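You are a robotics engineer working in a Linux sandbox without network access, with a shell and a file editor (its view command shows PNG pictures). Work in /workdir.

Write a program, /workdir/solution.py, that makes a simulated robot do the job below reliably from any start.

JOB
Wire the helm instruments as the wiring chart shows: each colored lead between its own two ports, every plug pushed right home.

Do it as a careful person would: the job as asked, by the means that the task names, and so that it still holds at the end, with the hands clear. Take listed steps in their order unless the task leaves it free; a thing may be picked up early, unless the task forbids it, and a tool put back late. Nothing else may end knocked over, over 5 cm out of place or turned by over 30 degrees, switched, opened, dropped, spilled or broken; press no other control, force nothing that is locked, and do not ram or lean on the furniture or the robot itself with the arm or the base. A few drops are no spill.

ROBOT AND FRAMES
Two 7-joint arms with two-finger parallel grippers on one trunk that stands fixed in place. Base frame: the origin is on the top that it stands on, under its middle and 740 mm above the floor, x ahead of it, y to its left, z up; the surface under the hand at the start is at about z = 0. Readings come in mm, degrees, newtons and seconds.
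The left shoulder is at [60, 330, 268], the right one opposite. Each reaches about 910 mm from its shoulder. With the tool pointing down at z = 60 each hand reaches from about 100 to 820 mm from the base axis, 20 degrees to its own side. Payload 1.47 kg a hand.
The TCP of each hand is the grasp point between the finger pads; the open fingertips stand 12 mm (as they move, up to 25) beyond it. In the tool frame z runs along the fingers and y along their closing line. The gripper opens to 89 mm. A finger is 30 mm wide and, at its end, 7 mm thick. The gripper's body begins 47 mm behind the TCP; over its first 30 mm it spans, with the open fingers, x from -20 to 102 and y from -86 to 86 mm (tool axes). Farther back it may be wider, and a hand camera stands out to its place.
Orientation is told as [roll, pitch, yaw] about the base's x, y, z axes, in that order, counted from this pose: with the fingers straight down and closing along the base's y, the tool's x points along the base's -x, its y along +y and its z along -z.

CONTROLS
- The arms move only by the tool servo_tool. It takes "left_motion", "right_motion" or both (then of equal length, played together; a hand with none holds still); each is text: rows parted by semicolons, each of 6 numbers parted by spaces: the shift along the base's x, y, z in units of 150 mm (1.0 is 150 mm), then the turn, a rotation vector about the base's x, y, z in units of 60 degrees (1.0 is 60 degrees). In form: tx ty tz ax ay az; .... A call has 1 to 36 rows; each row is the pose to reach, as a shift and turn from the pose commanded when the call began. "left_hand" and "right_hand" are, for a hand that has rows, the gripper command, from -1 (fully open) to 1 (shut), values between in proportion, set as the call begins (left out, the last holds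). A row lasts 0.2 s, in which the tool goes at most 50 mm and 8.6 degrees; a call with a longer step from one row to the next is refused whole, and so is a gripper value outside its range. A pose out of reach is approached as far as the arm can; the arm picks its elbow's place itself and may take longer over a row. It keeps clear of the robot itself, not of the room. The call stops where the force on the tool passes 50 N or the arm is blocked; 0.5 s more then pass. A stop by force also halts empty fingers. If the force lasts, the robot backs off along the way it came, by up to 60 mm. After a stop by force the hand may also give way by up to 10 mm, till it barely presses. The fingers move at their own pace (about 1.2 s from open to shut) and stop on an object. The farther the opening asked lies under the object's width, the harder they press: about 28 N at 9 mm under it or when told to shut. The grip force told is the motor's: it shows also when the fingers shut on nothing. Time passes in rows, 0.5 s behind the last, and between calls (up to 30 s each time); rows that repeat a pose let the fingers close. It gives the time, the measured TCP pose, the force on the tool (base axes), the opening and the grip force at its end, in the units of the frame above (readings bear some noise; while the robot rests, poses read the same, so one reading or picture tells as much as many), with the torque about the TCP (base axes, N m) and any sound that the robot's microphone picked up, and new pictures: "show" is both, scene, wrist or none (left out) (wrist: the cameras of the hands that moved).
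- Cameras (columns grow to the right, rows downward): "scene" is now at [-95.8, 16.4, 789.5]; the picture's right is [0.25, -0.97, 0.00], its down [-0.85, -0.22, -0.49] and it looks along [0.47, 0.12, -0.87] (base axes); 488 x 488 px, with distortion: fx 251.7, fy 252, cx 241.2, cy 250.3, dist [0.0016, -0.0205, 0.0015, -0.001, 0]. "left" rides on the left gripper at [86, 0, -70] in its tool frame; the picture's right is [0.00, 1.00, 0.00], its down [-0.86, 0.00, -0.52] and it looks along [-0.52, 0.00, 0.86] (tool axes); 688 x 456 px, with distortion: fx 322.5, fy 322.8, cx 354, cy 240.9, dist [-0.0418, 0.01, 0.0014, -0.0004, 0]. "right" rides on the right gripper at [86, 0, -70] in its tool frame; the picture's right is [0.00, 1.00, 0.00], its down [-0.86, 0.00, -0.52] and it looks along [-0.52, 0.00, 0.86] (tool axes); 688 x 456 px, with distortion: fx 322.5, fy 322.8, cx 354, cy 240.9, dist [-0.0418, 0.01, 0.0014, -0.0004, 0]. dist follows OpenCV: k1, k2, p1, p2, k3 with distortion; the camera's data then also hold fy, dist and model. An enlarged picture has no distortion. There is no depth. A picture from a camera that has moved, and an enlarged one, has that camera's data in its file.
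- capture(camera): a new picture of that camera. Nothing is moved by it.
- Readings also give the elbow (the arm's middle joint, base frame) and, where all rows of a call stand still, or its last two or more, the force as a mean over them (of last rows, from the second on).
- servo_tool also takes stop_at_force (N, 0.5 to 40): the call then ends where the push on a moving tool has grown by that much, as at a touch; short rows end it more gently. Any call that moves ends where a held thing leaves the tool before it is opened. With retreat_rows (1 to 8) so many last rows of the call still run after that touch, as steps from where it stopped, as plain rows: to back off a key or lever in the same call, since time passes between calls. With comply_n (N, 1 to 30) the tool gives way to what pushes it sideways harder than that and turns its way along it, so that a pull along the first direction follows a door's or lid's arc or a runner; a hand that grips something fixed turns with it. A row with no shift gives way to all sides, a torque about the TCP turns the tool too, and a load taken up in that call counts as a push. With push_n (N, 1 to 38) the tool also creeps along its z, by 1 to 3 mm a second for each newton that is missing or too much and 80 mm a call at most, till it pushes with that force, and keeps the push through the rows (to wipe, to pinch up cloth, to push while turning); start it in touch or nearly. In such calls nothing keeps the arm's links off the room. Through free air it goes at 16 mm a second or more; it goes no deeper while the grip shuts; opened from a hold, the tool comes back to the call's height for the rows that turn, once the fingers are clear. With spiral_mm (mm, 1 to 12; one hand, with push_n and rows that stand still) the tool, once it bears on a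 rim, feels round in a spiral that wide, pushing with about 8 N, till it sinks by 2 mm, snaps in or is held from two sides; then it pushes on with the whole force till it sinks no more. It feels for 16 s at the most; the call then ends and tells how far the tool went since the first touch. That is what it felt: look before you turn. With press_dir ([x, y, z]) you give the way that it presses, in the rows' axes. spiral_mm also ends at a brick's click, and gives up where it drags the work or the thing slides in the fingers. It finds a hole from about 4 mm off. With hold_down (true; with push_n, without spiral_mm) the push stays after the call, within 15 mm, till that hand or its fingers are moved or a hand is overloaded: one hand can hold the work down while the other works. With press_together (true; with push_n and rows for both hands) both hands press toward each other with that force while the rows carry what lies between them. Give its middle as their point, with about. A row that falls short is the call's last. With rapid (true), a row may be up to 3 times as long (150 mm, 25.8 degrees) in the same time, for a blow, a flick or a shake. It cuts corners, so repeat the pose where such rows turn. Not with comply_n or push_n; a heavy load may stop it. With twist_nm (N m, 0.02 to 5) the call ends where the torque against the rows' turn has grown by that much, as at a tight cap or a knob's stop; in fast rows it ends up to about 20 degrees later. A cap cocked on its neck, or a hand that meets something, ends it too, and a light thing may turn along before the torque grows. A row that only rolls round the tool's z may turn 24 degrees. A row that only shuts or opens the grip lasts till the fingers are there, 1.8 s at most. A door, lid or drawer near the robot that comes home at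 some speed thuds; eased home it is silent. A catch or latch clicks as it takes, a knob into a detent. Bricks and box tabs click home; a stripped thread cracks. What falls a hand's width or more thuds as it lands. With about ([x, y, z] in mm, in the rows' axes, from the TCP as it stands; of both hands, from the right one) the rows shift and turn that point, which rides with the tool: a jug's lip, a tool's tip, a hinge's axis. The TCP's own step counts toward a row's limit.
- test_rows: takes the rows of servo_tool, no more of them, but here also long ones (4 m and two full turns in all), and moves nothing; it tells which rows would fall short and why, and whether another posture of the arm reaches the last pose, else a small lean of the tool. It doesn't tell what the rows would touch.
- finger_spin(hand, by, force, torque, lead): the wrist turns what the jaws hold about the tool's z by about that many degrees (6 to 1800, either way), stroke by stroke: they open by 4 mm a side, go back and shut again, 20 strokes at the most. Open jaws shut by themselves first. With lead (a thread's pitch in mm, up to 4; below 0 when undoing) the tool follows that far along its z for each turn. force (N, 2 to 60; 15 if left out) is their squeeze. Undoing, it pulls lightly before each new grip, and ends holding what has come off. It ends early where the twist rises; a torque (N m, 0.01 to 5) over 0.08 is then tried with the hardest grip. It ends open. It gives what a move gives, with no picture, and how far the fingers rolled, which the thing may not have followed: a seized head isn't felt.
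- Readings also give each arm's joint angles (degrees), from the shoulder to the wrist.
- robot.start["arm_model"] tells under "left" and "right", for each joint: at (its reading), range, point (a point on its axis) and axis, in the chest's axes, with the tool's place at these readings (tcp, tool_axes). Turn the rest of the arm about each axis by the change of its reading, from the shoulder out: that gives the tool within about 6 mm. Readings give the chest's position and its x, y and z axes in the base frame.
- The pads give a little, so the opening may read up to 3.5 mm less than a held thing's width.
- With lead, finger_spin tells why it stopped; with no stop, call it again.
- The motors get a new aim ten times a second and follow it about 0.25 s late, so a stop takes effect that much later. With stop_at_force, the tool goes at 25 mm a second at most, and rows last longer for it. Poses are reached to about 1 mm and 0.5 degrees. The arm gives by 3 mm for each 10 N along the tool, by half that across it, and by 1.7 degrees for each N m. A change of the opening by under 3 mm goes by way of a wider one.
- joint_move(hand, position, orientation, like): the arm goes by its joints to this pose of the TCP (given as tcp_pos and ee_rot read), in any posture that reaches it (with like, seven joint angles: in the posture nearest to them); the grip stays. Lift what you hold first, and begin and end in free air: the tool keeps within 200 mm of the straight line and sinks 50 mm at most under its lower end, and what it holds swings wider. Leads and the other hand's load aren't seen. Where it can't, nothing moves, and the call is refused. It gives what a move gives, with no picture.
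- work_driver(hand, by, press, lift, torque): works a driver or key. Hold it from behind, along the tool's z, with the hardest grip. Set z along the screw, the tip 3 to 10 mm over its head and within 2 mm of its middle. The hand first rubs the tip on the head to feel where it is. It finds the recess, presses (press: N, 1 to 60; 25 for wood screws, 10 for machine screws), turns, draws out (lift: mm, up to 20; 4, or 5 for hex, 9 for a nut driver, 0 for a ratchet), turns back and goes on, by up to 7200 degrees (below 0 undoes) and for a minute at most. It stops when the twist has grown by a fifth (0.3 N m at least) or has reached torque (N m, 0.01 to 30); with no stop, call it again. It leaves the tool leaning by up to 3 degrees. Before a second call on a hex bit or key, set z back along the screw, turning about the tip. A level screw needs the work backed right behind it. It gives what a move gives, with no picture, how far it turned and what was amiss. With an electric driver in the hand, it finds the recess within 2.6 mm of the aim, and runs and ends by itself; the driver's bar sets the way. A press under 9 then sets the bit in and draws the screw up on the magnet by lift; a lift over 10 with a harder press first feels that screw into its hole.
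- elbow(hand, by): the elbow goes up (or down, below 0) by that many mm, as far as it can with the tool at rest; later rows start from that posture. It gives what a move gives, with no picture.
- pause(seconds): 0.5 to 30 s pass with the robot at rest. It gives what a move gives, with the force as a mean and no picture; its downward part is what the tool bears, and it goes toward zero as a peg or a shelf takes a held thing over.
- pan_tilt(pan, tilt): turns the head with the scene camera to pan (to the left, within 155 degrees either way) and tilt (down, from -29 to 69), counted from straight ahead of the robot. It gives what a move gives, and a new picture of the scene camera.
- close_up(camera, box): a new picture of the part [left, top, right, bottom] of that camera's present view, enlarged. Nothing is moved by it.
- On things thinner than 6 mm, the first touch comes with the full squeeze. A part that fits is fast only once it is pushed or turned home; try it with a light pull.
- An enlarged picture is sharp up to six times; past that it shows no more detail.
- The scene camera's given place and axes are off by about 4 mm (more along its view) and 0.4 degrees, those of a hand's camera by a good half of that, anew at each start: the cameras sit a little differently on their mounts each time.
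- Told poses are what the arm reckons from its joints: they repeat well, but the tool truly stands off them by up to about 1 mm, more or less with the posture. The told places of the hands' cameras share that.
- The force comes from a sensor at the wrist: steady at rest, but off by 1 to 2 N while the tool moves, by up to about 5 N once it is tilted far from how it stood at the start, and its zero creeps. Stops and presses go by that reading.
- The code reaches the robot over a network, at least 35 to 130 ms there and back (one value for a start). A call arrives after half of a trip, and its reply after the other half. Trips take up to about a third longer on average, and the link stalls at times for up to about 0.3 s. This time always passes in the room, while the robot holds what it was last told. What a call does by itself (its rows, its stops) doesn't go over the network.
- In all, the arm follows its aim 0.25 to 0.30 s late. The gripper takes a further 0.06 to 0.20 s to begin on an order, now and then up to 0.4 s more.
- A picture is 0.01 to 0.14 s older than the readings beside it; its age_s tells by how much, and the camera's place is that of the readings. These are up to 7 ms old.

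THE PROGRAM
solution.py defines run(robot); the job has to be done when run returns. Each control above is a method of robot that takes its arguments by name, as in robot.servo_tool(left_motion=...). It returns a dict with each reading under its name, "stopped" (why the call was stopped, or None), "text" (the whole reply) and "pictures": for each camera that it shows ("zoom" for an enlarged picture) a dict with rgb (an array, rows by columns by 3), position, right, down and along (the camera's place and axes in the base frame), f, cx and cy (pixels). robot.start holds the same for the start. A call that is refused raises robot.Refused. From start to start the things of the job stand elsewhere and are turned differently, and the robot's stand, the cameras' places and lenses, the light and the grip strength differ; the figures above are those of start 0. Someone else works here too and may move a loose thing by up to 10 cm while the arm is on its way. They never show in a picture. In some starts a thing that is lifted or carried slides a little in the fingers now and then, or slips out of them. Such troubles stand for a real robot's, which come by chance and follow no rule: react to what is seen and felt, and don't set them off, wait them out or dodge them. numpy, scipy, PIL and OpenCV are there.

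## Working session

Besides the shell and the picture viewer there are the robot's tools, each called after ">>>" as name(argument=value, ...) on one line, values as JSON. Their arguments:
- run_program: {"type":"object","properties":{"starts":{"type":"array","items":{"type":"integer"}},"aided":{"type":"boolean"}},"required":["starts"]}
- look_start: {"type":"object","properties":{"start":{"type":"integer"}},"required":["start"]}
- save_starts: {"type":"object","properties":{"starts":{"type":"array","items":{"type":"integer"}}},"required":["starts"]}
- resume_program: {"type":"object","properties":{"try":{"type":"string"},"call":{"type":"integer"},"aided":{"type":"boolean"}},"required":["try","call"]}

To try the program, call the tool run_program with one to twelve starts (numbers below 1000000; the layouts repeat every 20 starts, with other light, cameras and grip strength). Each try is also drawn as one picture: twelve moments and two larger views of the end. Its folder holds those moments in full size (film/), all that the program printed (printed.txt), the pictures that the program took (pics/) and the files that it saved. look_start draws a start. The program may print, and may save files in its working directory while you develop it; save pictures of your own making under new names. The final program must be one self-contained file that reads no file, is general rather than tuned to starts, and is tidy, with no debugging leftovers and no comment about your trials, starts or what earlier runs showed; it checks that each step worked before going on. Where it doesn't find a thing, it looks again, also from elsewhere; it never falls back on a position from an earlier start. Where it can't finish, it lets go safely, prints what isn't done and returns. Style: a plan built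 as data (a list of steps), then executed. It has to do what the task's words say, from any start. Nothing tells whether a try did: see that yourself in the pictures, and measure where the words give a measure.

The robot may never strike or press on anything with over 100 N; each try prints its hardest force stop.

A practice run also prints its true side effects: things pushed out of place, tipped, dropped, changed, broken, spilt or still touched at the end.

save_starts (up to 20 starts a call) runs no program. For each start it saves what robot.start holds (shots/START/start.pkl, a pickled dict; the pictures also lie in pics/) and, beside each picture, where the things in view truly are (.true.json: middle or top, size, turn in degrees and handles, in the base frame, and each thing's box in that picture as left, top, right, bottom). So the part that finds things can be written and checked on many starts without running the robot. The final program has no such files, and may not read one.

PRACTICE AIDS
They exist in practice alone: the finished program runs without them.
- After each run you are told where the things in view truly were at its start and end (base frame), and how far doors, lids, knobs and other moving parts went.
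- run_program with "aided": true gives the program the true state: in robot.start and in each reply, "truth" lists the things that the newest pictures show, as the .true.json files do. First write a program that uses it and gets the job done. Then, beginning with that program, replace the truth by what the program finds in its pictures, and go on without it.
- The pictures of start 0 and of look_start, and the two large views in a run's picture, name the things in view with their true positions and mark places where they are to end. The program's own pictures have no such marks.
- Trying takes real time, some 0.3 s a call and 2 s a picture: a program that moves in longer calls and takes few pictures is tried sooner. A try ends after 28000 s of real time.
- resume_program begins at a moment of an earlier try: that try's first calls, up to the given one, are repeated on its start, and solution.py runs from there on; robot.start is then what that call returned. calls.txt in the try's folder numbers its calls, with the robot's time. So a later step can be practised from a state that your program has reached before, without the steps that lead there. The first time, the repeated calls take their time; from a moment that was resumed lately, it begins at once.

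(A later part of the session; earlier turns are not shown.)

```bash
cd /workdir && sleep 2 && sed -n 1,520p solution.py
```

```text
"""Wire the helm instruments as the wiring chart shows.

The hand cameras find the row of ports, read the chart and find the plugs. The chart
becomes a plan with one step for each plug. A step takes the plug from above, measures
it in the fingers together with its port, pushes it home by force control and looks
whether it is flush. Leads that lie on top go first; twisted leads are untwisted, and
plugs that would end up under a wired lead are moved aside beforehand.
Lengths are in mm and angles in degrees; places are in the base frame unless said otherwise.
"""
from contextlib import suppress
from dataclasses import dataclass
from itertools import product

import cv2
import numpy as np
from scipy import ndimage
from scipy.spatial import cKDTree
from scipy.spatial.transform import Rotation

# The parts. A plug's own frame lies in the middle of its body, with x toward its tip.
HUES = {"blue": 222.0, "green": 135.0, "red": 1.0, "yellow": 48.0}
PORT_HEIGHT, DISC_RADIUS = 42.0, 11.0
BODY_HALF, PLUG_RADIUS, BEVEL = 14.0, 8.0, 1.4
BOOT_LENGTH, BOOT_RADIUS = 10.6, 4.85
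CABLE_LENGTH, CABLE_RADIUS, CABLE_HEIGHT = 400.0, 2.3, 6.0
TIP_LENGTH = {"box": 14.0, "barrel": 10.0}
BODY_WIDTH = {"box": 17.0, "barrel": 16.0}

# The robot. A hand's frame lies at its TCP and has the base's axes when it points down.
SIDES = {"left": 1.0, "right": -1.0}
SHOULDERS, LEAST_REACH = np.array([[60.0, 330.0], [60.0, -330.0]]), 205.0
FULL_GAP, FINGER_REACH = 88.8, 25.4
HAND_OUTLINE = np.array([[x, side * y, 0.0] for side in (-1, 1)
                         for x, y in ((30, 30), (20, 86), (-102, 86), (-125, 45))])
POSTURE = [75.0, -50.0, -31.0, 135.0, -23.0, 88.0, -125.0]
X, Y, Z = np.eye(3)

# The way of working.
LOOKOUT, LOOKOUT_PITCH, CHART_PITCH = (330.0, 200.0, 300.0), -15.0, 53.0
OTHER_LOOKOUTS = [(430.0, [290, -130], 330.0, -15.0), (300.0, [420, -420], 350.0, -25.0),
                  (400.0, [60, -310], 330.0, -25.0)]
HOVER, CARRY_HEIGHT, LOOP_HEIGHT = 100.0, 92.0, 170.0
GRIP_HEIGHT, GRIP_BACK, LIFT = 28.0, 8.0, 20.0
WIDE_OPENING, NARROW_OPENING = 32.0, 24.0
PUSH, HOME_WITHIN, LOOP_MARGIN, SURE_LIKENESS = 22.0, 0.7, 40.0, 1.35
TRIES, MOVES = 7, 8


class Trouble(Exception):
    """A step did not go as it should."""


def turn(yaw=0.0, pitch_up=0.0, roll=0.0):
    return Rotation.from_euler("xyz", [roll, -pitch_up, yaw], degrees=True)


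def heading(yaw):
    return np.array([np.cos(np.radians(yaw)), np.sin(np.radians(yaw)), 0.0])


def yaw_of(vector):
    return float(np.degrees(np.arctan2(vector[1], vector[0])))


def wrap(angle):
    return (angle + 180.0) % 360.0 - 180.0


def distance(a, b):
    return float(np.linalg.norm(np.subtract(a, b)))


def near_any(point, places, within):
    return any(distance(point, place) < within for place in places)


def first(choice):
    return choice[0]


def at_height(point, z):
    return np.array([point[0], point[1], z], float)


def grid(xs, ys, zs):
    """All combinations of the coordinates, as an array [x, y, z, 3]."""
    return np.stack(np.meshgrid(xs, ys, zs, indexing="ij"), -1).astype(float)


# ---------------------------------------------------------------- pictures

class View:
    """A white-balanced picture together with its camera."""

    def __init__(self, picture, shift=0.0, white=1.0):
        self.rgb = (picture["rgb"] / np.asarray(white)).astype(np.float32)
        self.grey = cv2.GaussianBlur(self.rgb.mean(2), (0, 0), 0.7)
        self.size = np.array(self.rgb.shape[1::-1])
        self.origin = np.asarray(picture["position"], float) + shift
        self.axes = np.array([picture[k] for k in ("right", "down", "along")], float)
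        self.focal = np.array([picture["f"], picture.get("fy", picture["f"])])
        self.centre = np.array([picture["cx"], picture["cy"]])
        self.dist = np.asarray(picture.get("dist", np.zeros(5)), float)
        self.tints = {}

    def project(self, points):
        local = (np.asarray(points, float) - self.origin) @ self.axes.T
        flat = np.clip(local[..., :2] / np.maximum(local[..., 2:], 1.0), -3.0, 3.0)
        x, y = flat[..., 0], flat[..., 1]
        k1, k2, p1, p2, k3 = self.dist
        r2 = x * x + y * y
        radial = 1 + r2 * (k1 + r2 * (k2 + r2 * k3))
        bent = np.stack([x * radial + 2 * p1 * x * y + p2 * (r2 + 2 * x * x),
                         y * radial + 2 * p2 * x * y + p1 * (r2 + 2 * y * y)], -1)
        return bent * self.focal + self.centre

    def sees(self, points, margin=0.0):
        pixels = self.project(points)
        return ((pixels >= margin) & (pixels <= self.size - 1 - margin)).all(-1)

    def read(self, image, points):
        """The values of one of its images at points in space; 0 where they are out of sight."""
        return np.nan_to_num(sample(image, self.project(points)))

    def pixels_per_mm(self, point):
        return self.focal[0] / ((point - self.origin) @ self.axes[2])

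    def tint(self, colour):
        """How much each pixel looks like that colour of lead, from 0 to 1."""
        if colour not in self.tints:
            smooth = cv2.GaussianBlur(self.rgb, (0, 0), 0.8)
            hue, _, value = cv2.split(cv2.cvtColor(smooth, cv2.COLOR_RGB2HSV))
            chroma = value - smooth.min(2)
            width, least = (12.0, 0.45) if colour in ("red", "yellow") else (35.0, 0.33)
            near = np.clip(1.5 - np.abs(wrap(hue - HUES[colour])) / width, 0, 1)
            tint = near * np.clip(0.5 + (chroma / (value + 8.0) - least) / 0.4, 0, 1)
            full = ndimage.maximum_filter(tint * chroma, 7) + 1.0
            self.tints[colour] = tint * np.clip(chroma / (0.8 * full), 0, 1)
        return self.tints[colour]


def sample(image, pixels):
    """Interpolated values of an image; NaN outside it."""
    return ndimage.map_coordinates(image, [pixels[..., 1], pixels[..., 0]], order=1,
                                   cval=np.nan, prefilter=False)


def outward(pixels):
    """The outward normals of a closed convex outline."""
    normals = (np.roll(pixels, 1, 0) - np.roll(pixels, -1, 0))[:, ::-1] * [1, -1]
    normals *= np.sign(normals[0] @ (pixels[0] - pixels.mean(0)))
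    return normals / np.linalg.norm(normals, axis=1)[:, None]


def falling_edges(image, pixels, normals, reach):
    """How far along each normal the image falls most steeply, and by how much."""
    steps = np.arange(-np.ceil(reach) - 3, np.ceil(reach) + 3.1, 0.5)
    lines = sample(image, pixels[:, None] + normals[:, None] * steps[:, None])
    fall = np.nan_to_num(-ndimage.gaussian_filter1d(lines, 2.0, axis=1, order=1, mode="nearest"))
    weighted = fall * (1 - 0.5 * (steps / steps[-1]) ** 2)
    best = 1 + weighted[:, 1:-1].argmax(1)
    before, peak, after = (fall[np.arange(len(best)), best + k] for k in (-1, 0, 1))
    between = np.clip(0.5 * (after - before) / np.maximum(2 * peak - before - after, 1e-9), -1, 1)
    return steps[best] + 0.5 * between, 8.0 * peak


def fit_outline(image, outline, place, start, spread, reaches, contrast, expected=None):
    """Move a model until its outline lies on falling edges of the image.

    outline(state) gives model points and their outward normals in the picture, and
    place(state, points) their pixels. spread is how far the state may lie from the expected.
    Gives the state and the share of the outline that found an edge.
    """
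    state, spread = np.array(start, float), np.asarray(spread, float)
    expected = state.copy() if expected is None else np.asarray(expected, float)
    for reach in reaches:
        points, normals = outline(state)
        pixels = place(state, points)
        offsets, falls = falling_edges(image, pixels, normals, reach)
        slopes = np.stack([((place(state + nudge, points) - pixels) * normals).sum(1) / 0.01
                           for nudge in 0.01 * np.eye(len(state))], 1)
        trust = np.clip(falls / contrast - 0.5, 0, 1)
        change = np.zeros(len(state))
        for tolerance in np.geomspace(reach, max(0.7, reach / 6), 6):
            weights = 0.1 * trust / (1 + ((offsets - slopes @ change) / tolerance) ** 2) ** 2
            change = np.linalg.solve((slopes.T * weights) @ slopes + np.diag(spread ** -2),
                                     (slopes.T * weights) @ offsets
                                     + (expected - state) / spread ** 2)
        state += change
    found = (falls > contrast) & (np.abs(offsets - slopes @ change) < max(1.5, reach / 2))
    return state, float(found.mean())


def best_fit(fits):
    """The best of some fits, the likeliest first; a nearly perfect one ends the search."""
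    best = None, -1.0
    for fit in fits:
        if fit[1] > best[1] + 0.05:
            best = fit
        if best[1] > 0.85:
            break
    return best


def white_of(view):
    """The camera's colour cast, from the brightest part of a picture of the room."""
    pixels = view.rgb.reshape(-1, 3)
    pixels = pixels[pixels.max(1) < 250]
    light = pixels.sum(1)
    white = np.median(pixels[light >= np.percentile(light, 75)], 0)
    return white / white.mean()


def finger_edges():
    """Points on the outline of the open fingertips, and a point just outside each."""
    half = FULL_GAP / 2
    edges = [([-9.0, half, -11.0], [9.0, half, -11.0], -Y),
             ([14.5, half, -5.0], [14.5, half, 20.0], -Y),
             ([-13.6, half + 2.5, -12.0], [-13.6, half + 6.0, -12.0], -Z)]
    points = np.vstack([np.linspace(a, b, 12) for a, b, _ in edges])
    outside = points + np.repeat([out for _, _, out in edges], 12, 0)
    along = points + np.repeat([np.subtract(b, a) / 20 for a, b, _ in edges], 12, 0)
    return [np.vstack([p, p * [1, -1, 1]]) for p in (points, outside, along)]


def camera_shift(view, position, rotation):
    """How far the camera sits off its told place (hand frame), by where it sees the fingers."""
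    points, outside, along = finger_edges()

    def place(shift, model):
        return view.project(position + rotation.apply(model - shift))

    def outline(shift):
        pixels = place(shift, points)
        normals = (place(shift, along) - pixels)[:, ::-1] * [1, -1]
        normals *= np.sign((normals * (place(shift, outside) - pixels)).sum(1))[:, None]
        return points, normals / np.linalg.norm(normals, axis=1)[:, None]

    scale = view.pixels_per_mm(position)
    return fit_outline(-view.grey / np.median(view.grey), outline, place, np.zeros(3), [3.0] * 3,
                       np.array([6, 3, 1.5, 0.7]) * scale, 0.1)


# ---------------------------------------------------------------- ports and chart

@dataclass
class Port:
    centre: np.ndarray
    kind: str
    clarity: float


def circle(radius, yaw=0.0, count=48):
    """An upright circle round the origin that faces along a heading."""
    angles = np.linspace(0, 2 * np.pi, count, endpoint=False)
    return radius * (np.outer(np.cos(angles), heading(yaw + 90)) + np.outer(np.sin(angles), Z))


def fit_ring(view, guess, yaw, spread, reach, part=slice(None)):
    """Centre of the dark disc in the light ring round a port, and the share of it seen."""
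    rim = circle(DISC_RADIUS, yaw)
    level = np.median(view.read(view.grey, guess + 0.8 * rim[part])) + 10.0

    def place(centre, points):
        return view.project(centre + points)

    def outline(centre):
        return rim[part], outward(place(centre, rim))[part]

    reaches = np.maximum(np.geomspace(reach, 0.5, 4) * view.pixels_per_mm(guess), 1.5)
    return fit_outline(-view.grey / level, outline, place, guess, spread, reaches, 0.08,
                       expected=at_height(guess, PORT_HEIGHT))


def ringness(view, centres, yaw=0.0):
    """How evenly a dark disc gives way to a light ring all round each centre, from 0 to 1."""
    rims = np.stack([circle(DISC_RADIUS + out, yaw, 14) for out in (-1.5, 0.5, 2.5)])
    levels = view.read(view.grey, centres[:, None, None] + rims)
    steps = np.diff(np.log(levels + 8.0), axis=1)
    steps = (steps / (np.linalg.norm(steps, axis=1, keepdims=True) + 0.08)).mean(-1)
    return np.linalg.norm(steps, axis=1) * (steps[:, 0] > 0)


def refind_port(view, port, yaw):
    """The centre of a known port in a close picture, and the share of its ring seen."""
    steps = np.arange(-8.0, 8.1, 0.5)
    centres = at_height(port.centre, PORT_HEIGHT) + grid(steps, steps, [0]).reshape(-1, 3)
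    return fit_ring(view, centres[ringness(view, centres, yaw).argmax()], yaw, [4.0, 4.0, 0.7], 1.2)


def find_ports(view):
    """The empty ports that a picture shows."""
    centres = grid(np.arange(400, 600, 1.25), view.origin[1] + np.arange(-450, 450),
                   [PORT_HEIGHT])[:, :, 0]
    score, seen = np.zeros(centres.shape[:2]), view.sees(centres, 12)
    score[seen] = ringness(view, centres[seen])
    ports = []
    for guess in centres[(score > 0.55) & (score == ndimage.maximum_filter(score, 25))]:
        centre, share = fit_ring(view, guess, 0.0, [8.0, 8.0, 0.05], 1.0)
        ends, poles = grid([0], [-5, -4.5, 4.5, 5], [-2, 0, 2]), grid([0], [-2, 0, 2], [-8, 8])
        hole, end, disc = (np.median(sample(view.grey, view.project(centre + spots)))
                           for spots in (circle(1.0), ends, poles))
        if share > 0.8:
            kind = "box" if abs(end - hole) < abs(end - disc) else "barrel"
            ports.append(Port(centre, kind, share / np.linalg.norm(centre - view.origin)))
    return ports


class Panel:
    """The row of ports, from left to right, and the upright plane of their faces."""

    def __init__(self, sightings):
        places = np.array([port.centre for port in sightings])
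        lines = [np.abs((places - place) @ heading(yaw)) < 10.0
                 for place in places for yaw in range(-20, 21)]
        in_row = [port for port, on in zip(sightings, max(lines, key=np.sum)) if on]
        self.ports = []
        for port in sorted(in_row, key=lambda port: -port.clarity):
            if all(np.linalg.norm(port.centre - other.centre) > 25.0 for other in self.ports):
                self.ports.append(port)
        self.ports.sort(key=lambda port: -port.centre[1])
        places = np.array([port.centre for port in self.ports])
        self.middle = places.mean(0)
        along = np.linalg.svd((places - self.middle)[:, :2])[2][0]
        self.yaw = yaw_of(along * np.sign(along[1])) - 90.0
        self.inward, self.leftward = heading(self.yaw), heading(self.yaw + 90.0)

    def room(self, points):
        """How far points lie in front of the faces."""
        return (self.middle - points) @ self.inward


def line_tops(tint):
    """Where thin lines end upward in an upright image, as (row, column)."""
    line = tint > 0.4
    line &= ~ndimage.maximum_filter(ndimage.minimum_filter(line, 13), 19)
    line = ndimage.binary_opening(ndimage.maximum_filter(line, (1, 7)), np.ones((18, 1)))
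    labels, count = ndimage.label(line)
    legs = [np.argwhere(labels == label + 1) for label in range(count)]
    return [leg[leg[:, 0] < leg[:, 0].min() + 4].mean(0) for leg in legs]


def read_chart(view):
    """The numbers of the two dots that each colour joins, and how many dots there are."""
    ahead = grid([450], np.arange(480, -480, -1), np.arange(150, -200, -1))[0].swapaxes(0, 1)
    pixels = view.project(view.origin + ahead)
    tops = [(colour, top) for colour in HUES
            for top in line_tops(np.nan_to_num(sample(view.tint(colour), pixels)))]
    level = [[(colour, top) for colour, top in tops if abs((top - anchor) @ [1, slope]) < 3.5]
             for _, anchor in tops for slope in np.arange(-0.06, 0.061, 0.005)]
    ends = max(level, key=len, default=[])
    if len(ends) < 2:
        return {}, 0
    joined = np.array([top for _, top in ends])

    # A dot that no line joins is a dark round spot in line with the others.
    columns = np.arange(ahead.shape[1])
    line = np.polyfit(joined[:, 1], joined[:, 0], 1)
    rows = np.polyval(line, columns) + np.arange(-5, 1)[:, None]
    light = ndimage.gaussian_filter(sample(view.grey, pixels), 2.0)
    strip = sample(light, np.stack(np.broadcast_arrays(columns, rows), -1)).min(0)
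    paper = np.minimum(*(np.roll(ndimage.maximum_filter(strip, 7), by) for by in (-10, 10)))
    spots = columns[(strip < 0.55 * paper) & (strip == ndimage.minimum_filter(strip, 15))]
    pitch = np.median(np.diff(np.sort(joined[:, 1])))
    dots = list(joined[:, 1])
    for spot in sorted(spots, key=lambda spot: np.abs(joined[:, 1] - spot).min()):
        if 0.4 * pitch < np.abs(np.subtract(dots, spot)).min() < 1.5 * pitch:
            dots.append(spot)
    dots.sort()
    wiring = {colour: sorted(dots.index(top[1]) for hue, top in ends if hue == colour)
              for colour in HUES}
    return {colour: pair for colour, pair in wiring.items() if len(pair) == 2}, len(dots)


# ---------------------------------------------------------------- plugs and cables

@dataclass
class Spot:
    """A plug or a piece of cable on the table, and the way it points."""
    colour: str
    centre: np.ndarray
    yaw: float
    likeness: float = 0.0

    def at(self, points):
        """Points of its own frame in the base frame."""
        return self.centre + np.asarray(points, float) @ turn(self.yaw).as_matrix().T


def body_corners(kind):
    """Points whose hull is the coloured body of a plug, with its bevelled edges."""
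    rim = circle(PLUG_RADIUS, count=24)
    if kind == "box":
        rim = circle(2.0, count=12)
        rim += np.sign(rim.round(6)) * [0, BODY_WIDTH[kind] / 2 - 2.0, PLUG_RADIUS - 2.0]
    return np.vstack([(1 - cut / PLUG_RADIUS) * rim + end * (BODY_HALF - BEVEL + cut) * X
                      for end in (-1, 1) for cut in (0.0, BEVEL)])


def fit_body(view, colour, kind, pose, start, spread, reach, held=False, expected=None):
    """Fit the outline of a plug's body; pose(state) gives its centre and rotation."""
    corners = body_corners(kind)
    scale = view.pixels_per_mm(pose(np.asarray(start, float))[0])

    def place(state, points):
        centre, rotation = pose(state)
        return view.project(centre + rotation.apply(points))

    def outline(state):
        hull = cv2.convexHull(place(state, corners).astype(np.float32), returnPoints=False)[:, 0]
        hull = corners[np.r_[hull, hull[0]]]
        run = np.r_[0, np.linalg.norm(np.diff(place(state, hull), axis=0), axis=1).cumsum()]
        stops = np.linspace(0, run[-1], 90, endpoint=False)
        points = np.stack([np.interp(stops, run, hull[:, k]) for k in range(3)], 1)
        pixels = place(state, points)
        boot = place(state, np.outer(np.arange(BODY_HALF, 2 * BODY_HALF), -X))
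        shown = cKDTree(boot).query(pixels)[0] > BOOT_RADIUS * scale
        if not held:
            return points[shown], outward(pixels)[shown]

        # The pads mirror the body's sides, so the two ends of the boot stand in for them.
        shown &= (np.abs(points[:, 1]) < PLUG_RADIUS - 1.0) | (points[:, 0] < 2.0 - BODY_HALF)
        parts = [(points[shown], outward(pixels)[shown])]
        for back, radius, sign in ((0.0, BOOT_RADIUS, -1.0), (BOOT_LENGTH, CABLE_RADIUS, 1.0)):
            rim = circle(radius, count=24) - (BODY_HALF + back) * X
            parts.append((rim[1:12], sign * outward(place(state, rim))[1:12]))
        return [np.vstack(part) for part in zip(*parts)]

    reaches = np.maximum(np.geomspace(reach, 0.6, 5) * scale, 1.5)
    return fit_outline(view.tint(colour), outline, place, start, spread, reaches, 0.25, expected)


def plug_likeness(view, colour, centres, yaw):
    """How much each place looks like a coloured body with a dark boot and a cable, up to 2."""
    def levels(image, xs, ys):
        points = turn(yaw).apply(grid(xs, ys, [0]).reshape(-1, 3))
        return view.read(image, centres[:, None] + points).reshape(-1, len(xs), len(ys))

    tint = view.tint(colour)
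    body = levels(tint, [-12, -8, -4, 0, 4, 8, 12], [-6, 0, 6]).min(2).mean(1)
    beside = np.maximum(*(levels(tint, [-20, -10, 0, 10, 20], [19 * side, 25 * side]).mean((1, 2))
                          for side in (-1, 1)))
    ends = levels(tint, [-22, 24], [-6, 0, 6]).mean((1, 2))
    cable = levels(tint, [-29, -33, -37, -41], [-3, -1.5, 0, 1.5, 3]).max(2).mean(1)
    boot = levels(view.grey, [-21, -19], [0]).mean((1, 2))
    ground = levels(view.grey, [-24, 24], [-12, 12]).mean((1, 2))
    tail = 0.5 * cable + np.clip(1 - boot / (ground + 1), 0, 0.5)
    return body - beside - ends + tail * (body > 0.35)


def find_plugs(view, colour, kind, middle, extent):
    """The plugs of one colour that lie within an extent (x, y) of a place on the table."""
    xs, ys = (np.arange(middle[k] - extent[k], middle[k] + extent[k], 2.0) for k in (0, 1))
    places = grid(xs, ys, [PLUG_RADIUS])[:, :, 0]
    top = view.read(view.tint(colour), places)
    solid, large = (ndimage.uniform_filter(top, size) > 0.55 for size in (7, 25))
    centres = places[solid & ~large]
    if not len(centres):
        return []
    yaws = np.arange(-180, 180, 7.5)
    scores = np.stack([plug_likeness(view, colour, centres, yaw) for yaw in yaws], 1)
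    plugs = []
    while scores.max() > 0.7:
        index, angle = np.unravel_index(scores.argmax(), scores.shape)
        state, _ = fit_body(view, colour, kind, lambda s: (at_height(s, PLUG_RADIUS), turn(s[2])),
                            [*centres[index, :2], yaws[angle]], [3.0, 3.0, 5.0], 3.0)
        plug = Spot(colour, at_height(state, PLUG_RADIUS), wrap(state[2]), scores.max())
        scores[np.linalg.norm(centres - centres[index], axis=1) < 15.0] = 0
        if all(distance(plug.centre, other.centre) > 14 for other in plugs):
            plugs.append(plug)
    return plugs


def refind_plug(view, plug, kind):
    """A known plug in a close picture, also where it rests on a lead; None if it is not there."""
    near = [other for other in find_plugs(view, plug.colour, kind, plug.centre, [45, 45])
            if abs(wrap(other.yaw - plug.yaw)) < 25 and distance(other.centre, plug.centre) < 35]
    if not near:
        return None
    flat = min(near, key=lambda other: distance(other.centre, plug.centre))
    rising = (view.origin - flat.centre) / (view.origin - flat.centre)[2]

    def pose(state):
        return flat.centre + at_height(state, 0.0) + state[2] * rising, turn(*state[3:])

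    state, share = best_fit(
        fit_body(view, plug.colour, kind, pose, [0, 0, rise, flat.yaw, pitch], [3, 3, 10, 5, 8], 3)
        for pitch, rise in product((0, 15, -15), (0, 10, 20, 32)))
    return Spot(plug.colour, pose(state)[0], state[3]) if share > 0.7 and state[2] > 6.0 else flat


def fit_held(view, colour, kind, position, rotation, expected):
    """Place (x, y, z) and pitch of the plug in a hand that stands at this pose."""
    def pose(state):
        return position + rotation.apply(state[:3]), rotation * turn(0.0, state[3])

    return best_fit(
        fit_body(view, colour, kind, pose, expected + [0, 0, -lower, pitch], [1.5, 1, 2, 4], 3.0,
                 held=True, expected=expected + [0, 0, 0, pitch])
        for pitch, lower in product((0, 9, -9, 18, -18, 28), (0, 3, -3, 7)))


def stand_out(view, colour, port, yaw):
    """How far the plug in a port stands out from the face; None if there is none."""
    centre, share = best_fit(
        fit_ring(view, port.centre + ahead * heading(yaw), yaw, [2, 1, 0.05], 0.8, part=slice(25))
        for ahead in (0.0, -1.5, 1.5))
    if share < 0.6:
        centre = port.centre
    nearer = (view.origin - centre) / distance(view.origin, centre)

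    def pose(state):
        out, aside, closer, skew, pitch = state
        rotation = turn(yaw + skew, pitch)
        return centre + closer * nearer + rotation.apply([-BODY_HALF - out, aside, 0.0]), rotation

    state, share = best_fit(
        fit_body(view, colour, port.kind, pose, [out, 0, 0, skew, 0], [5, 1, 3, 2, 1], 2, held=True)
        for skew, out in product((0, 6, -6), (0, 2, -2, 5, 8, 11)))
    if share > 0.45:
```

```bash
cd /workdir && sed -n 520,980p solution.py
```

```text
    if share > 0.45:
        return state[0]

    # A plug that is there but cannot be measured counts as not home.
    body = centre + turn(yaw).apply(grid(np.arange(-24, -10), [-2, 0, 2], [4]).reshape(-1, 3))
    return 2.0 * HOME_WITHIN if view.read(view.tint(colour), body).mean() > 0.6 else None


def trace_cable(view, plug, length=260.0, stride=10.0):
    """The visible pieces of the cable behind a plug, each with its distance along the lead."""
    start = BODY_HALF + BOOT_LENGTH
    sight = plug.at(-start * X) - view.origin
    point, yaw = view.origin + sight * (CABLE_HEIGHT - view.origin[2]) / sight[2], plug.yaw
    own = view.tint(plug.colour)
    track = np.max([own, *(0.35 * view.tint(colour) for colour in others(plug.colour))], axis=0)
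    bends, pieces = np.arange(-36, 37, 2), []
    for along in np.arange(start + stride, start + length, stride):
        ways = np.array([heading(yaw + bend) for bend in bends])
        rays = point - ways[:, None] * np.arange(3.0, 22.0)[:, None]
        scores = ndimage.gaussian_filter1d(view.read(track, rays).mean(1), 2.0)
        if scores.max() < 0.2:
            break
        yaw += bends[scores.argmax()]
        point = point - stride * heading(yaw)
        if view.read(own, point[None])[0] > 0.3:
            pieces.append((along, Spot(plug.colour, point, yaw)))
    return pieces


def refind_cable(view, piece):
    """The middle of a known piece of cable in a close picture; None if it is not there."""
    asides = np.arange(-15.0, 15.1, 0.5)
    strip = view.read(view.tint(piece.colour), piece.at(grid(np.arange(-12, 13), asides, [0])))
    strip = ndimage.gaussian_filter1d(strip.mean((0, 2)), 3.0)
    return piece.at(asides[strip.argmax()] * Y) if strip.max() > 0.3 else None


def lead_path(view, plug):
    """Points a millimetre apart along a lead, from the tip of one of its plugs on."""
    corners = [at_height(plug.at(x * X), CABLE_HEIGHT)
               for x in (2 * BODY_HALF, -BODY_HALF - BOOT_LENGTH)]
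    corners += [piece.centre for _, piece in trace_cable(view, plug)]
    return np.vstack([np.linspace(a, b, round(distance(a, b)), endpoint=False)
                      for a, b in zip(corners, corners[1:])])


def find_twist(view, plug, other):
    """Where a plug's cable dives under another's just after passing over it, or None."""
    paths = [lead_path(view, end) for end in (plug, other)]
    tints = [ndimage.maximum_filter(view.tint(end.colour), 3) for end in (plug, other)]
    gaps, nearest = cKDTree(paths[1]).query(paths[0])
    crossings = [part for part, in ndimage.find_objects(ndimage.label(gaps < 3 * CABLE_RADIUS)[0])]

    def on_top(part):
        crossed = paths[1][nearest[part].min():nearest[part].max() + 1]
        return view.read(tints[0], paths[0][part]).min() > view.read(tints[1], crossed).min()

    if [on_top(part) for part in crossings[:2]] == [True, False] and crossings[0].start < 150:
        return paths[0][crossings[1]].mean(0)
    return None


def cable_parts(view, colour):
    """Numbers for the thin connected parts of one colour in a picture."""
    lead = view.tint(colour) > 0.25
    thin = lead & ~ndimage.maximum_filter(ndimage.minimum_filter(lead, 9), 17)
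    labels, _ = ndimage.label(thin, np.ones((3, 3)))
    return labels * (np.bincount(labels.ravel())[labels] > 40)


def leads_over(view, colour):
    """The colours of the leads that lie across this one, and so cut its picture into parts."""
    parts, over = cable_parts(view, colour), set()
    for other in others(colour):
        solid = (view.tint(other) > 0.6) & (cable_parts(view, other) > 0)
        touching = parts * ndimage.maximum_filter(solid, 9)
        lowest = ndimage.minimum_filter(np.where(touching, touching, parts.max()), 71)
        if (ndimage.maximum_filter(touching, 71) > lowest).any():
            over.add(other)
    return over


def occupied(views, colours, points):
    """Whether a lead of one of these colours shows at some of the points in every view."""
    points = points.reshape(-1, 3)
    for colour in colours:
        levels = np.fmin.reduce([sample(view.tint(colour), view.project(points)) for view in views])
        if (levels > 0.5).sum() >= 4:
            return True
    return False


def others(colour):
    return [other for other in HUES if other != colour]


def plug_covered(views, plug):
    """Whether another lead passes over a plug."""
    above = grid(np.arange(-20, 26, 2), np.arange(-8, 9, 2), np.arange(6, 44, 2))
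    return occupied(views, others(plug.colour), plug.at(above))


def plug_flanked(views, plug, heights):
    """Whether a lead runs where the fingers go; the heights count from the plug's axis."""
    xs, beside = np.arange(-22, 10, 2), np.arange(13, 27, 2)
    return occupied(views, HUES, plug.at(grid(xs, np.r_[-beside, beside], heights)))


def cable_crowded(views, piece):
    """Whether anything but this piece of cable would come between or under the fingers."""
    xs, beside = np.arange(-18, 19, 2), np.arange(10, 23, 2)
    above = grid(xs, np.arange(-22, 23, 2), np.arange(-4, 44, 2))
    return (occupied(views, [piece.colour], piece.at(grid(xs, np.r_[-beside, beside], [0])))
            or occupied(views, others(piece.colour), piece.at(above)))


# ---------------------------------------------------------------- the hands

def handy(point):
    """Whether a place on the table is neither too near to the robot nor too far out."""
    return (point[0] > 140.0 and abs(point[1]) < 560.0
            and np.linalg.norm(SHOULDERS - point[:2], axis=1).min() > LEAST_REACH)


class Hand:
    """One arm with its gripper and camera. A pose is (position, yaw, pitch up)."""

    def __init__(self, robot, readings, side):
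        self.robot, self.readings, self.side = robot, readings, side
        self.yaw, self.heard_pop = 0.0, False
        self.shift, self.white = np.zeros(3), np.ones(3)
        self.lens = robot.start["pictures"][side]
        self.mount = self.position, self.rotation
        self.lookout = np.array([LOOKOUT[0], SIDES[side] * LOOKOUT[1], LOOKOUT[2]])

    @property
    def position(self):
        return np.array(self.readings[self.side + "_tcp_pos"], float)

    @property
    def rotation(self):
        return Rotation.from_euler("xyz", self.readings[self.side + "_ee_rot"], degrees=True)

    @property
    def pitch(self):
        return -self.readings[self.side + "_ee_rot"][1]

    @property
    def gap(self):
        return self.readings[self.side + "_finger_gap"]

    @property
    def is_wound_up(self):
        return np.abs(np.subtract(self.readings[self.side + "_joint angles"], POSTURE)).max() > 40.0

    def note(self, reply):
        self.readings.update(reply)
        self.heard_pop |= "pop" in str(reply.get("heard", ""))
        self.yaw += wrap(yaw_of(self.rotation.apply(X)) - self.yaw)
        return reply

    def rows(self, poses):
        rows = []
        for position, yaw, pitch in poses:
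            rotation = (turn(yaw, pitch) * self.rotation.inv()).as_rotvec(degrees=True)
            if abs(yaw - self.yaw) > 90 and rotation[2] * (yaw - self.yaw) < 0:
                rotation *= 1 - 360 / np.linalg.norm(rotation)
            rows.append(np.r_[(position - self.position) / 150, rotation / 60])
        return {self.side + "_motion": "; ".join(" ".join(f"{v:.5f}" for v in row) for row in rows)}

    def reaches(self, poses):
        return "every row is in reach" in self.robot.test_rows(**self.rows(poses))

    def servo(self, gap=None, **options):
        if gap is not None:
            options[self.side + "_hand"] = 1 - 2 * gap / FULL_GAP
        return self.note(self.robot.servo_tool(**options))

    def move(self, position, yaw=None, pitch=0.0, pace=35.0, settle=0, **options):
        """Go straight to a pose, pace mm a row. Gives whether stop_at_force ended the move."""
        goal = np.r_[position, self.yaw if yaw is None else yaw, pitch]
        while True:
            here = np.r_[self.position, self.yaw, self.pitch]
            count = max(distance(goal[:3], here[:3]) / pace, distance(goal[3:], here[3:]) / 6.5)
            way = [*np.linspace(here, goal, int(count) + 2)[1:]] + [goal] * settle
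            rows = self.rows((pose[:3], *pose[3:]) for pose in way[:24])
            stopped = self.servo(**rows, **options)["stopped"]
            if stopped and "stop_at_force" not in options:
                raise Trouble(f"the {self.side} arm stopped: {stopped}")
            if stopped or len(way) <= 24:
                return bool(stopped)

    def place(self, position, yaw, pitch=0.0, settle=1, **options):
        """Go to a pose and take out what the arm misses it by."""
        self.move(position, yaw, pitch, pace=20.0, settle=settle, **options)
        if distance(position, self.position) > 0.7:
            self.shift_by(position - self.position)
        if distance(position, self.position) > 5.0:
            raise Trouble(f"the {self.side} arm does not reach there")

    def shift_by(self, shift=(0, 0, 0), rows=2, **options):
        row = " ".join(f"{v / 150:.5f}" for v in shift) + " 0 0 0"
        return self.servo(**{self.side + "_motion": "; ".join([row] * rows)}, **options)

    def grip(self, gap):
        self.shift_by(rows=1, gap=gap)

    def lower(self, position, yaw, gap):
        """Open to a gap over a place and go down to it. Gives whether it touched something."""
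        self.place(position + 45.0 * Z, yaw, settle=3, gap=gap)
        return self.move(position, yaw, pace=5.0, stop_at_force=5.0)

    def unwind(self):
        """Go to the lookout by the joints, in the posture that leaves the wrist room to turn."""
        with suppress(self.robot.Refused):
            self.note(self.robot.joint_move(hand=self.side, position=self.lookout.tolist(),
                                            orientation=[0, 0, 0], like=POSTURE))
            self.yaw = wrap(self.yaw)

    def view(self, picture):
        return View(picture, self.rotation.apply(self.shift), self.white)

    def look(self):
        return self.view(self.robot.capture(camera=self.side)["pictures"][self.side])

    def look_at(self, point, zoom=2.3):
        """An enlarged picture round a point."""
        lens, (position, rotation) = View(self.lens), self.mount
        local = self.rotation.inv().apply(point - self.position) - self.shift
        half = lens.size / zoom / 2
        middle = np.clip(lens.project(position + rotation.apply(local)), half, lens.size - half)
        box = [int(v) for v in np.r_[middle - half, middle + half]]
        return self.view(self.robot.close_up(camera=self.side, box=box)["pictures"]["zoom"])

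    def calibrate(self):
        """Find the camera's true place and colour cast, with the open fingers against the room."""
        for rise in (0.0, 50.0, 100.0):
            self.move(self.lookout + (30.0 + rise) * Z, 0.0, CHART_PITCH, settle=1, gap=FULL_GAP)
            view = self.look_at(self.position, 1.7)
            shift, share = camera_shift(view, self.position, self.rotation)
            if share > 0.55:
                self.shift = shift
                break
        self.white = white_of(view)


# ---------------------------------------------------------------- the job

@dataclass(eq=False)
class Step:
    """Put one plug of a lead into its port. end is 1 for the lead's left end, -1 for its right."""
    colour: str
    number: int
    port: Port
    end: int
    hand: Hand = None
    inserted: bool = False
    home: bool = False
    moves: int = 0
    failures: int = 0
    bad_places: tuple = ()
    trouble: str = "its plug was not found where it could be taken"

    @property
    def has_tries(self):
        return self.failures < TRIES and self.moves < MOVES

    def __str__(self):
        return f"{self.colour} plug into port {self.number + 1} from the left"


def make_plan(wiring, ports):
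    """One step for each end of each lead on the chart."""
    return [Step(colour, number, ports[number], end)
            for colour, pair in wiring.items() for number, end in zip(pair, (1, -1))]


class Helm:
    """The two hands and what they know of the instruments and the leads."""

    def __init__(self, robot):
        readings = dict(robot.start)
        self.robot = robot
        self.hands = [Hand(robot, readings, side) for side in SIDES]
        self.panel, self.wiring, self.dots = None, {}, 0
        self.plan, self.views, self.loose, self.over = [], [], {}, {}

    # Getting about

    def make_way(self, hand, ys):
        """Take the other hand well aside of where this one is to go."""
        other, = (h for h in self.hands if h is not hand)
        side = SIDES[other.side]
        y = side * min(max(side * y for y in ys) + 330.0, 720.0)
        if side * (y - other.position[1]) > 5.0:
            other.move([other.lookout[0], y, other.lookout[2]], 0.0)

    def withdraw(self):
        """Bring both hands, open, to their lookouts."""
        for hand in sorted(self.hands, key=lambda hand: SIDES[hand.side] * hand.position[1]):
            if distance(hand.position, hand.lookout) > 5.0 or abs(hand.pitch - LOOKOUT_PITCH) > 3:
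                hand.move(hand.lookout, 0.0, LOOKOUT_PITCH, settle=1, gap=FULL_GAP)
            if hand.is_wound_up:
                hand.unwind()
                hand.move(hand.lookout, 0.0, LOOKOUT_PITCH, settle=1)

    def clearance(self, position, yaw):
        """How much nearer to the instruments a hand that points down there might come."""
        return self.panel.room(position + turn(yaw).apply(HAND_OUTLINE)).min() - 4.0

    def hand_fits(self, position, yaw):
        return self.clearance(position, yaw) > 0.0

    def choose_hand(self, grip, goal, yaws):
        """A hand that can go from a grip to a goal with one of these pairs of yaws, and its yaw."""
        yaws = [(a, b) for a, b in yaws if self.hand_fits(grip, a) and self.hand_fits(goal, b)]
        if not yaws:
            return None, None
        leaning = grip[1] + goal[1] + 4.0 * np.clip(yaws[0][0], -90, 90)
        for hand in sorted(self.hands, key=lambda hand: -SIDES[hand.side] * leaning):
            if min(SIDES[hand.side] * y for y in (grip[1], goal[1])) < -430.0:
                continue
            self.make_way(hand, [grip[1], goal[1]])
            for a, b in yaws:
                if hand.reaches([(at_height(grip, HOVER), a, 0.0), (grip, a, 0.0), (goal, b, 0.0)]):
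                    return hand, a
            self.withdraw()
        return None, None

    def let_go(self):
        """Lay down whatever is held, clear of the instruments, and bring the hands up."""
        for hand in self.hands:
            if hand.position[2] > LOOKOUT[2] - 50.0:
                continue
            if hand.gap < NARROW_OPENING - 1.0:
                if hand.gap > 2.0 and hand.position[2] > GRIP_HEIGHT + 10.0:
                    hand.move(self.open_ground(hand.position), stop_at_force=10.0)
                    hand.move(at_height(hand.position, GRIP_HEIGHT + 3.0), stop_at_force=5.0)
                hand.grip(WIDE_OPENING)
            if hand.position[2] < GRIP_HEIGHT + 15.0:
                hand.move(hand.position + LIFT * Z)
            hand.grip(2.0 * WIDE_OPENING)
            hand.move(at_height(hand.position, max(hand.position[2], 160.0)))
        try:
            self.withdraw()
        except Trouble:
            self.get_ready()

    # Finding things

    def get_ready(self):
        for hand in sorted(self.hands, key=lambda hand: SIDES[hand.side] * hand.position[1]):
            hand.unwind()

    def calibrate(self):
        for hand in self.hands:
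            hand.calibrate()

    def stations(self, x, ys, z, pitch):
        """Send the nearer hand to each of these places in turn."""
        for y in ys:
            hand = self.hands[0 if y >= 0 else 1]
            self.make_way(hand, [y])
            if distance(hand.position, [x, y, z]) > 5.0 or abs(hand.pitch - pitch) > 3.0:
                hand.move([x, y, z], 0.0, pitch, settle=1)
            yield hand

    def study_chart(self):
        """Read which ports each colour joins."""
        for hand in self.stations(LOOKOUT[0], [200, -200, 380, 0, -380], 330.0, CHART_PITCH):
            wiring, dots = read_chart(hand.look())
            if (len(wiring), dots) > (len(self.wiring), self.dots):
                self.wiring, self.dots = wiring, dots
            if len(wiring) == len(HUES):
                return
        if not self.wiring:
            raise Trouble("the wiring chart was not found")

    def study_ports(self):
        """Look along the instruments till there is a port for each dot of the chart."""
        sightings = []
        for hand in self.stations(350.0, [200, -200, 60, -60, 340, -340, 130, -130], 170.0, 30.0):
            for aside in (-190.0, 0.0, 190.0):
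                ahead = at_height(hand.position + [130.0, aside, 0.0], PORT_HEIGHT)
                sightings += find_ports(hand.look_at(ahead, 2.6))
            if len(sightings) >= self.dots:
                self.panel = Panel(sightings)
                ports = self.panel.ports
                if len(ports) == self.dots and all(ports[a].kind == ports[b].kind
                                                   for a, b in self.wiring.values()):
                    return
        raise Trouble("the ports that were found do not match the chart")

    def mate(self, step):
        return next(s for s in self.plan if s.colour == step.colour and s is not step)

    def loose_plugs(self, step):
        """The plugs of a step's lead that lie on the table, each with the view nearest to it."""
        seated = [s.port.centre - BODY_HALF * self.panel.inward for s in self.plan
                  if s.inserted and s.colour == step.colour]
        seen = [(plug, view) for view in self.views
                for plug in find_plugs(view, step.colour, step.port.kind, view.origin, [360, 450])
                if all(distance(*view.project([plug.centre, centre])) > 15 for centre in seated)
                and (plug.likeness > SURE_LIKENESS or self.panel.room(plug.centre) > 10.0)]
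        found = []
        for plug, view in sorted(seen, key=lambda pair: distance(pair[0].centre, pair[1].origin)
                                 - 300.0 * pair[0].likeness):
            if all(distance(plug.centre, other.centre) > (14 if view is there else 40)
                   for other, there in found):
                found.append((plug, view))
        return found[:2 - len(seated)]

    def assign_plugs(self, steps):
        """Give each step its plug, so that the lead's ends do not cross."""
        self.loose = {}
        for colour in self.wiring:
            ends = [step for step in steps if step.colour == colour]
            found = self.loose_plugs(ends[0]) if ends else []
            left = sum(heading(plug.yaw + 90.0) for plug, _ in found) + 0.5 * Y
            found.sort(key=lambda pair: -pair[0].centre @ left)
            self.loose.update(zip(ends, found))

    def follow_lead(self, step):
        """Find a plug that does not show by following the cable from the lead's other end."""
        mate, found = self.mate(step), []
        if mate.inserted:
            seated = mate.port.centre - BODY_HALF * self.panel.inward
            start = Spot(step.colour, seated, self.panel.yaw)
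        elif mate in self.loose:
            start, _ = self.loose[mate]
        else:
            return
        for view in self.views:
            along, end = ([(0.0, None)] + trace_cable(view, start, CABLE_LENGTH + 20.0))[-1]
            if along > 0.8 * CABLE_LENGTH:
                centre = at_height(end.at(-(BODY_HALF + BOOT_LENGTH) * X), PLUG_RADIUS)
                found.append((-along, (Spot(step.colour, centre, wrap(end.yaw + 180.0)), view)))
        if found:
            self.loose[step] = min(found, key=first)[1]

    def survey(self, steps):
        """Look where the plugs of these steps lie now, and which leads lie across which."""
        self.withdraw()
        self.views = [hand.look() for hand in self.hands]
        self.over = {colour: set.union(*(leads_over(view, colour) for view in self.views))
                     for colour in self.wiring}
        self.assign_plugs(steps)
        for x, ys, z, pitch in OTHER_LOOKOUTS:
            if sum(plug.likeness > SURE_LIKENESS for plug, _ in self.loose.values()) < len(steps):
                self.views += [hand.look() for hand in self.stations(x, ys, z, pitch)]
                self.assign_plugs(steps)
        for step in steps:
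            if step not in self.loose:
                self.follow_lead(step)
        self.withdraw()

    # Choosing the next move

    def loop_depth(self, colour, point, margin):
        """How deep a point lies in the loop that a lead makes once it is wired, from 0 to 1."""
        left, right = (self.panel.ports[number].centre for number in self.wiring[colour])
```

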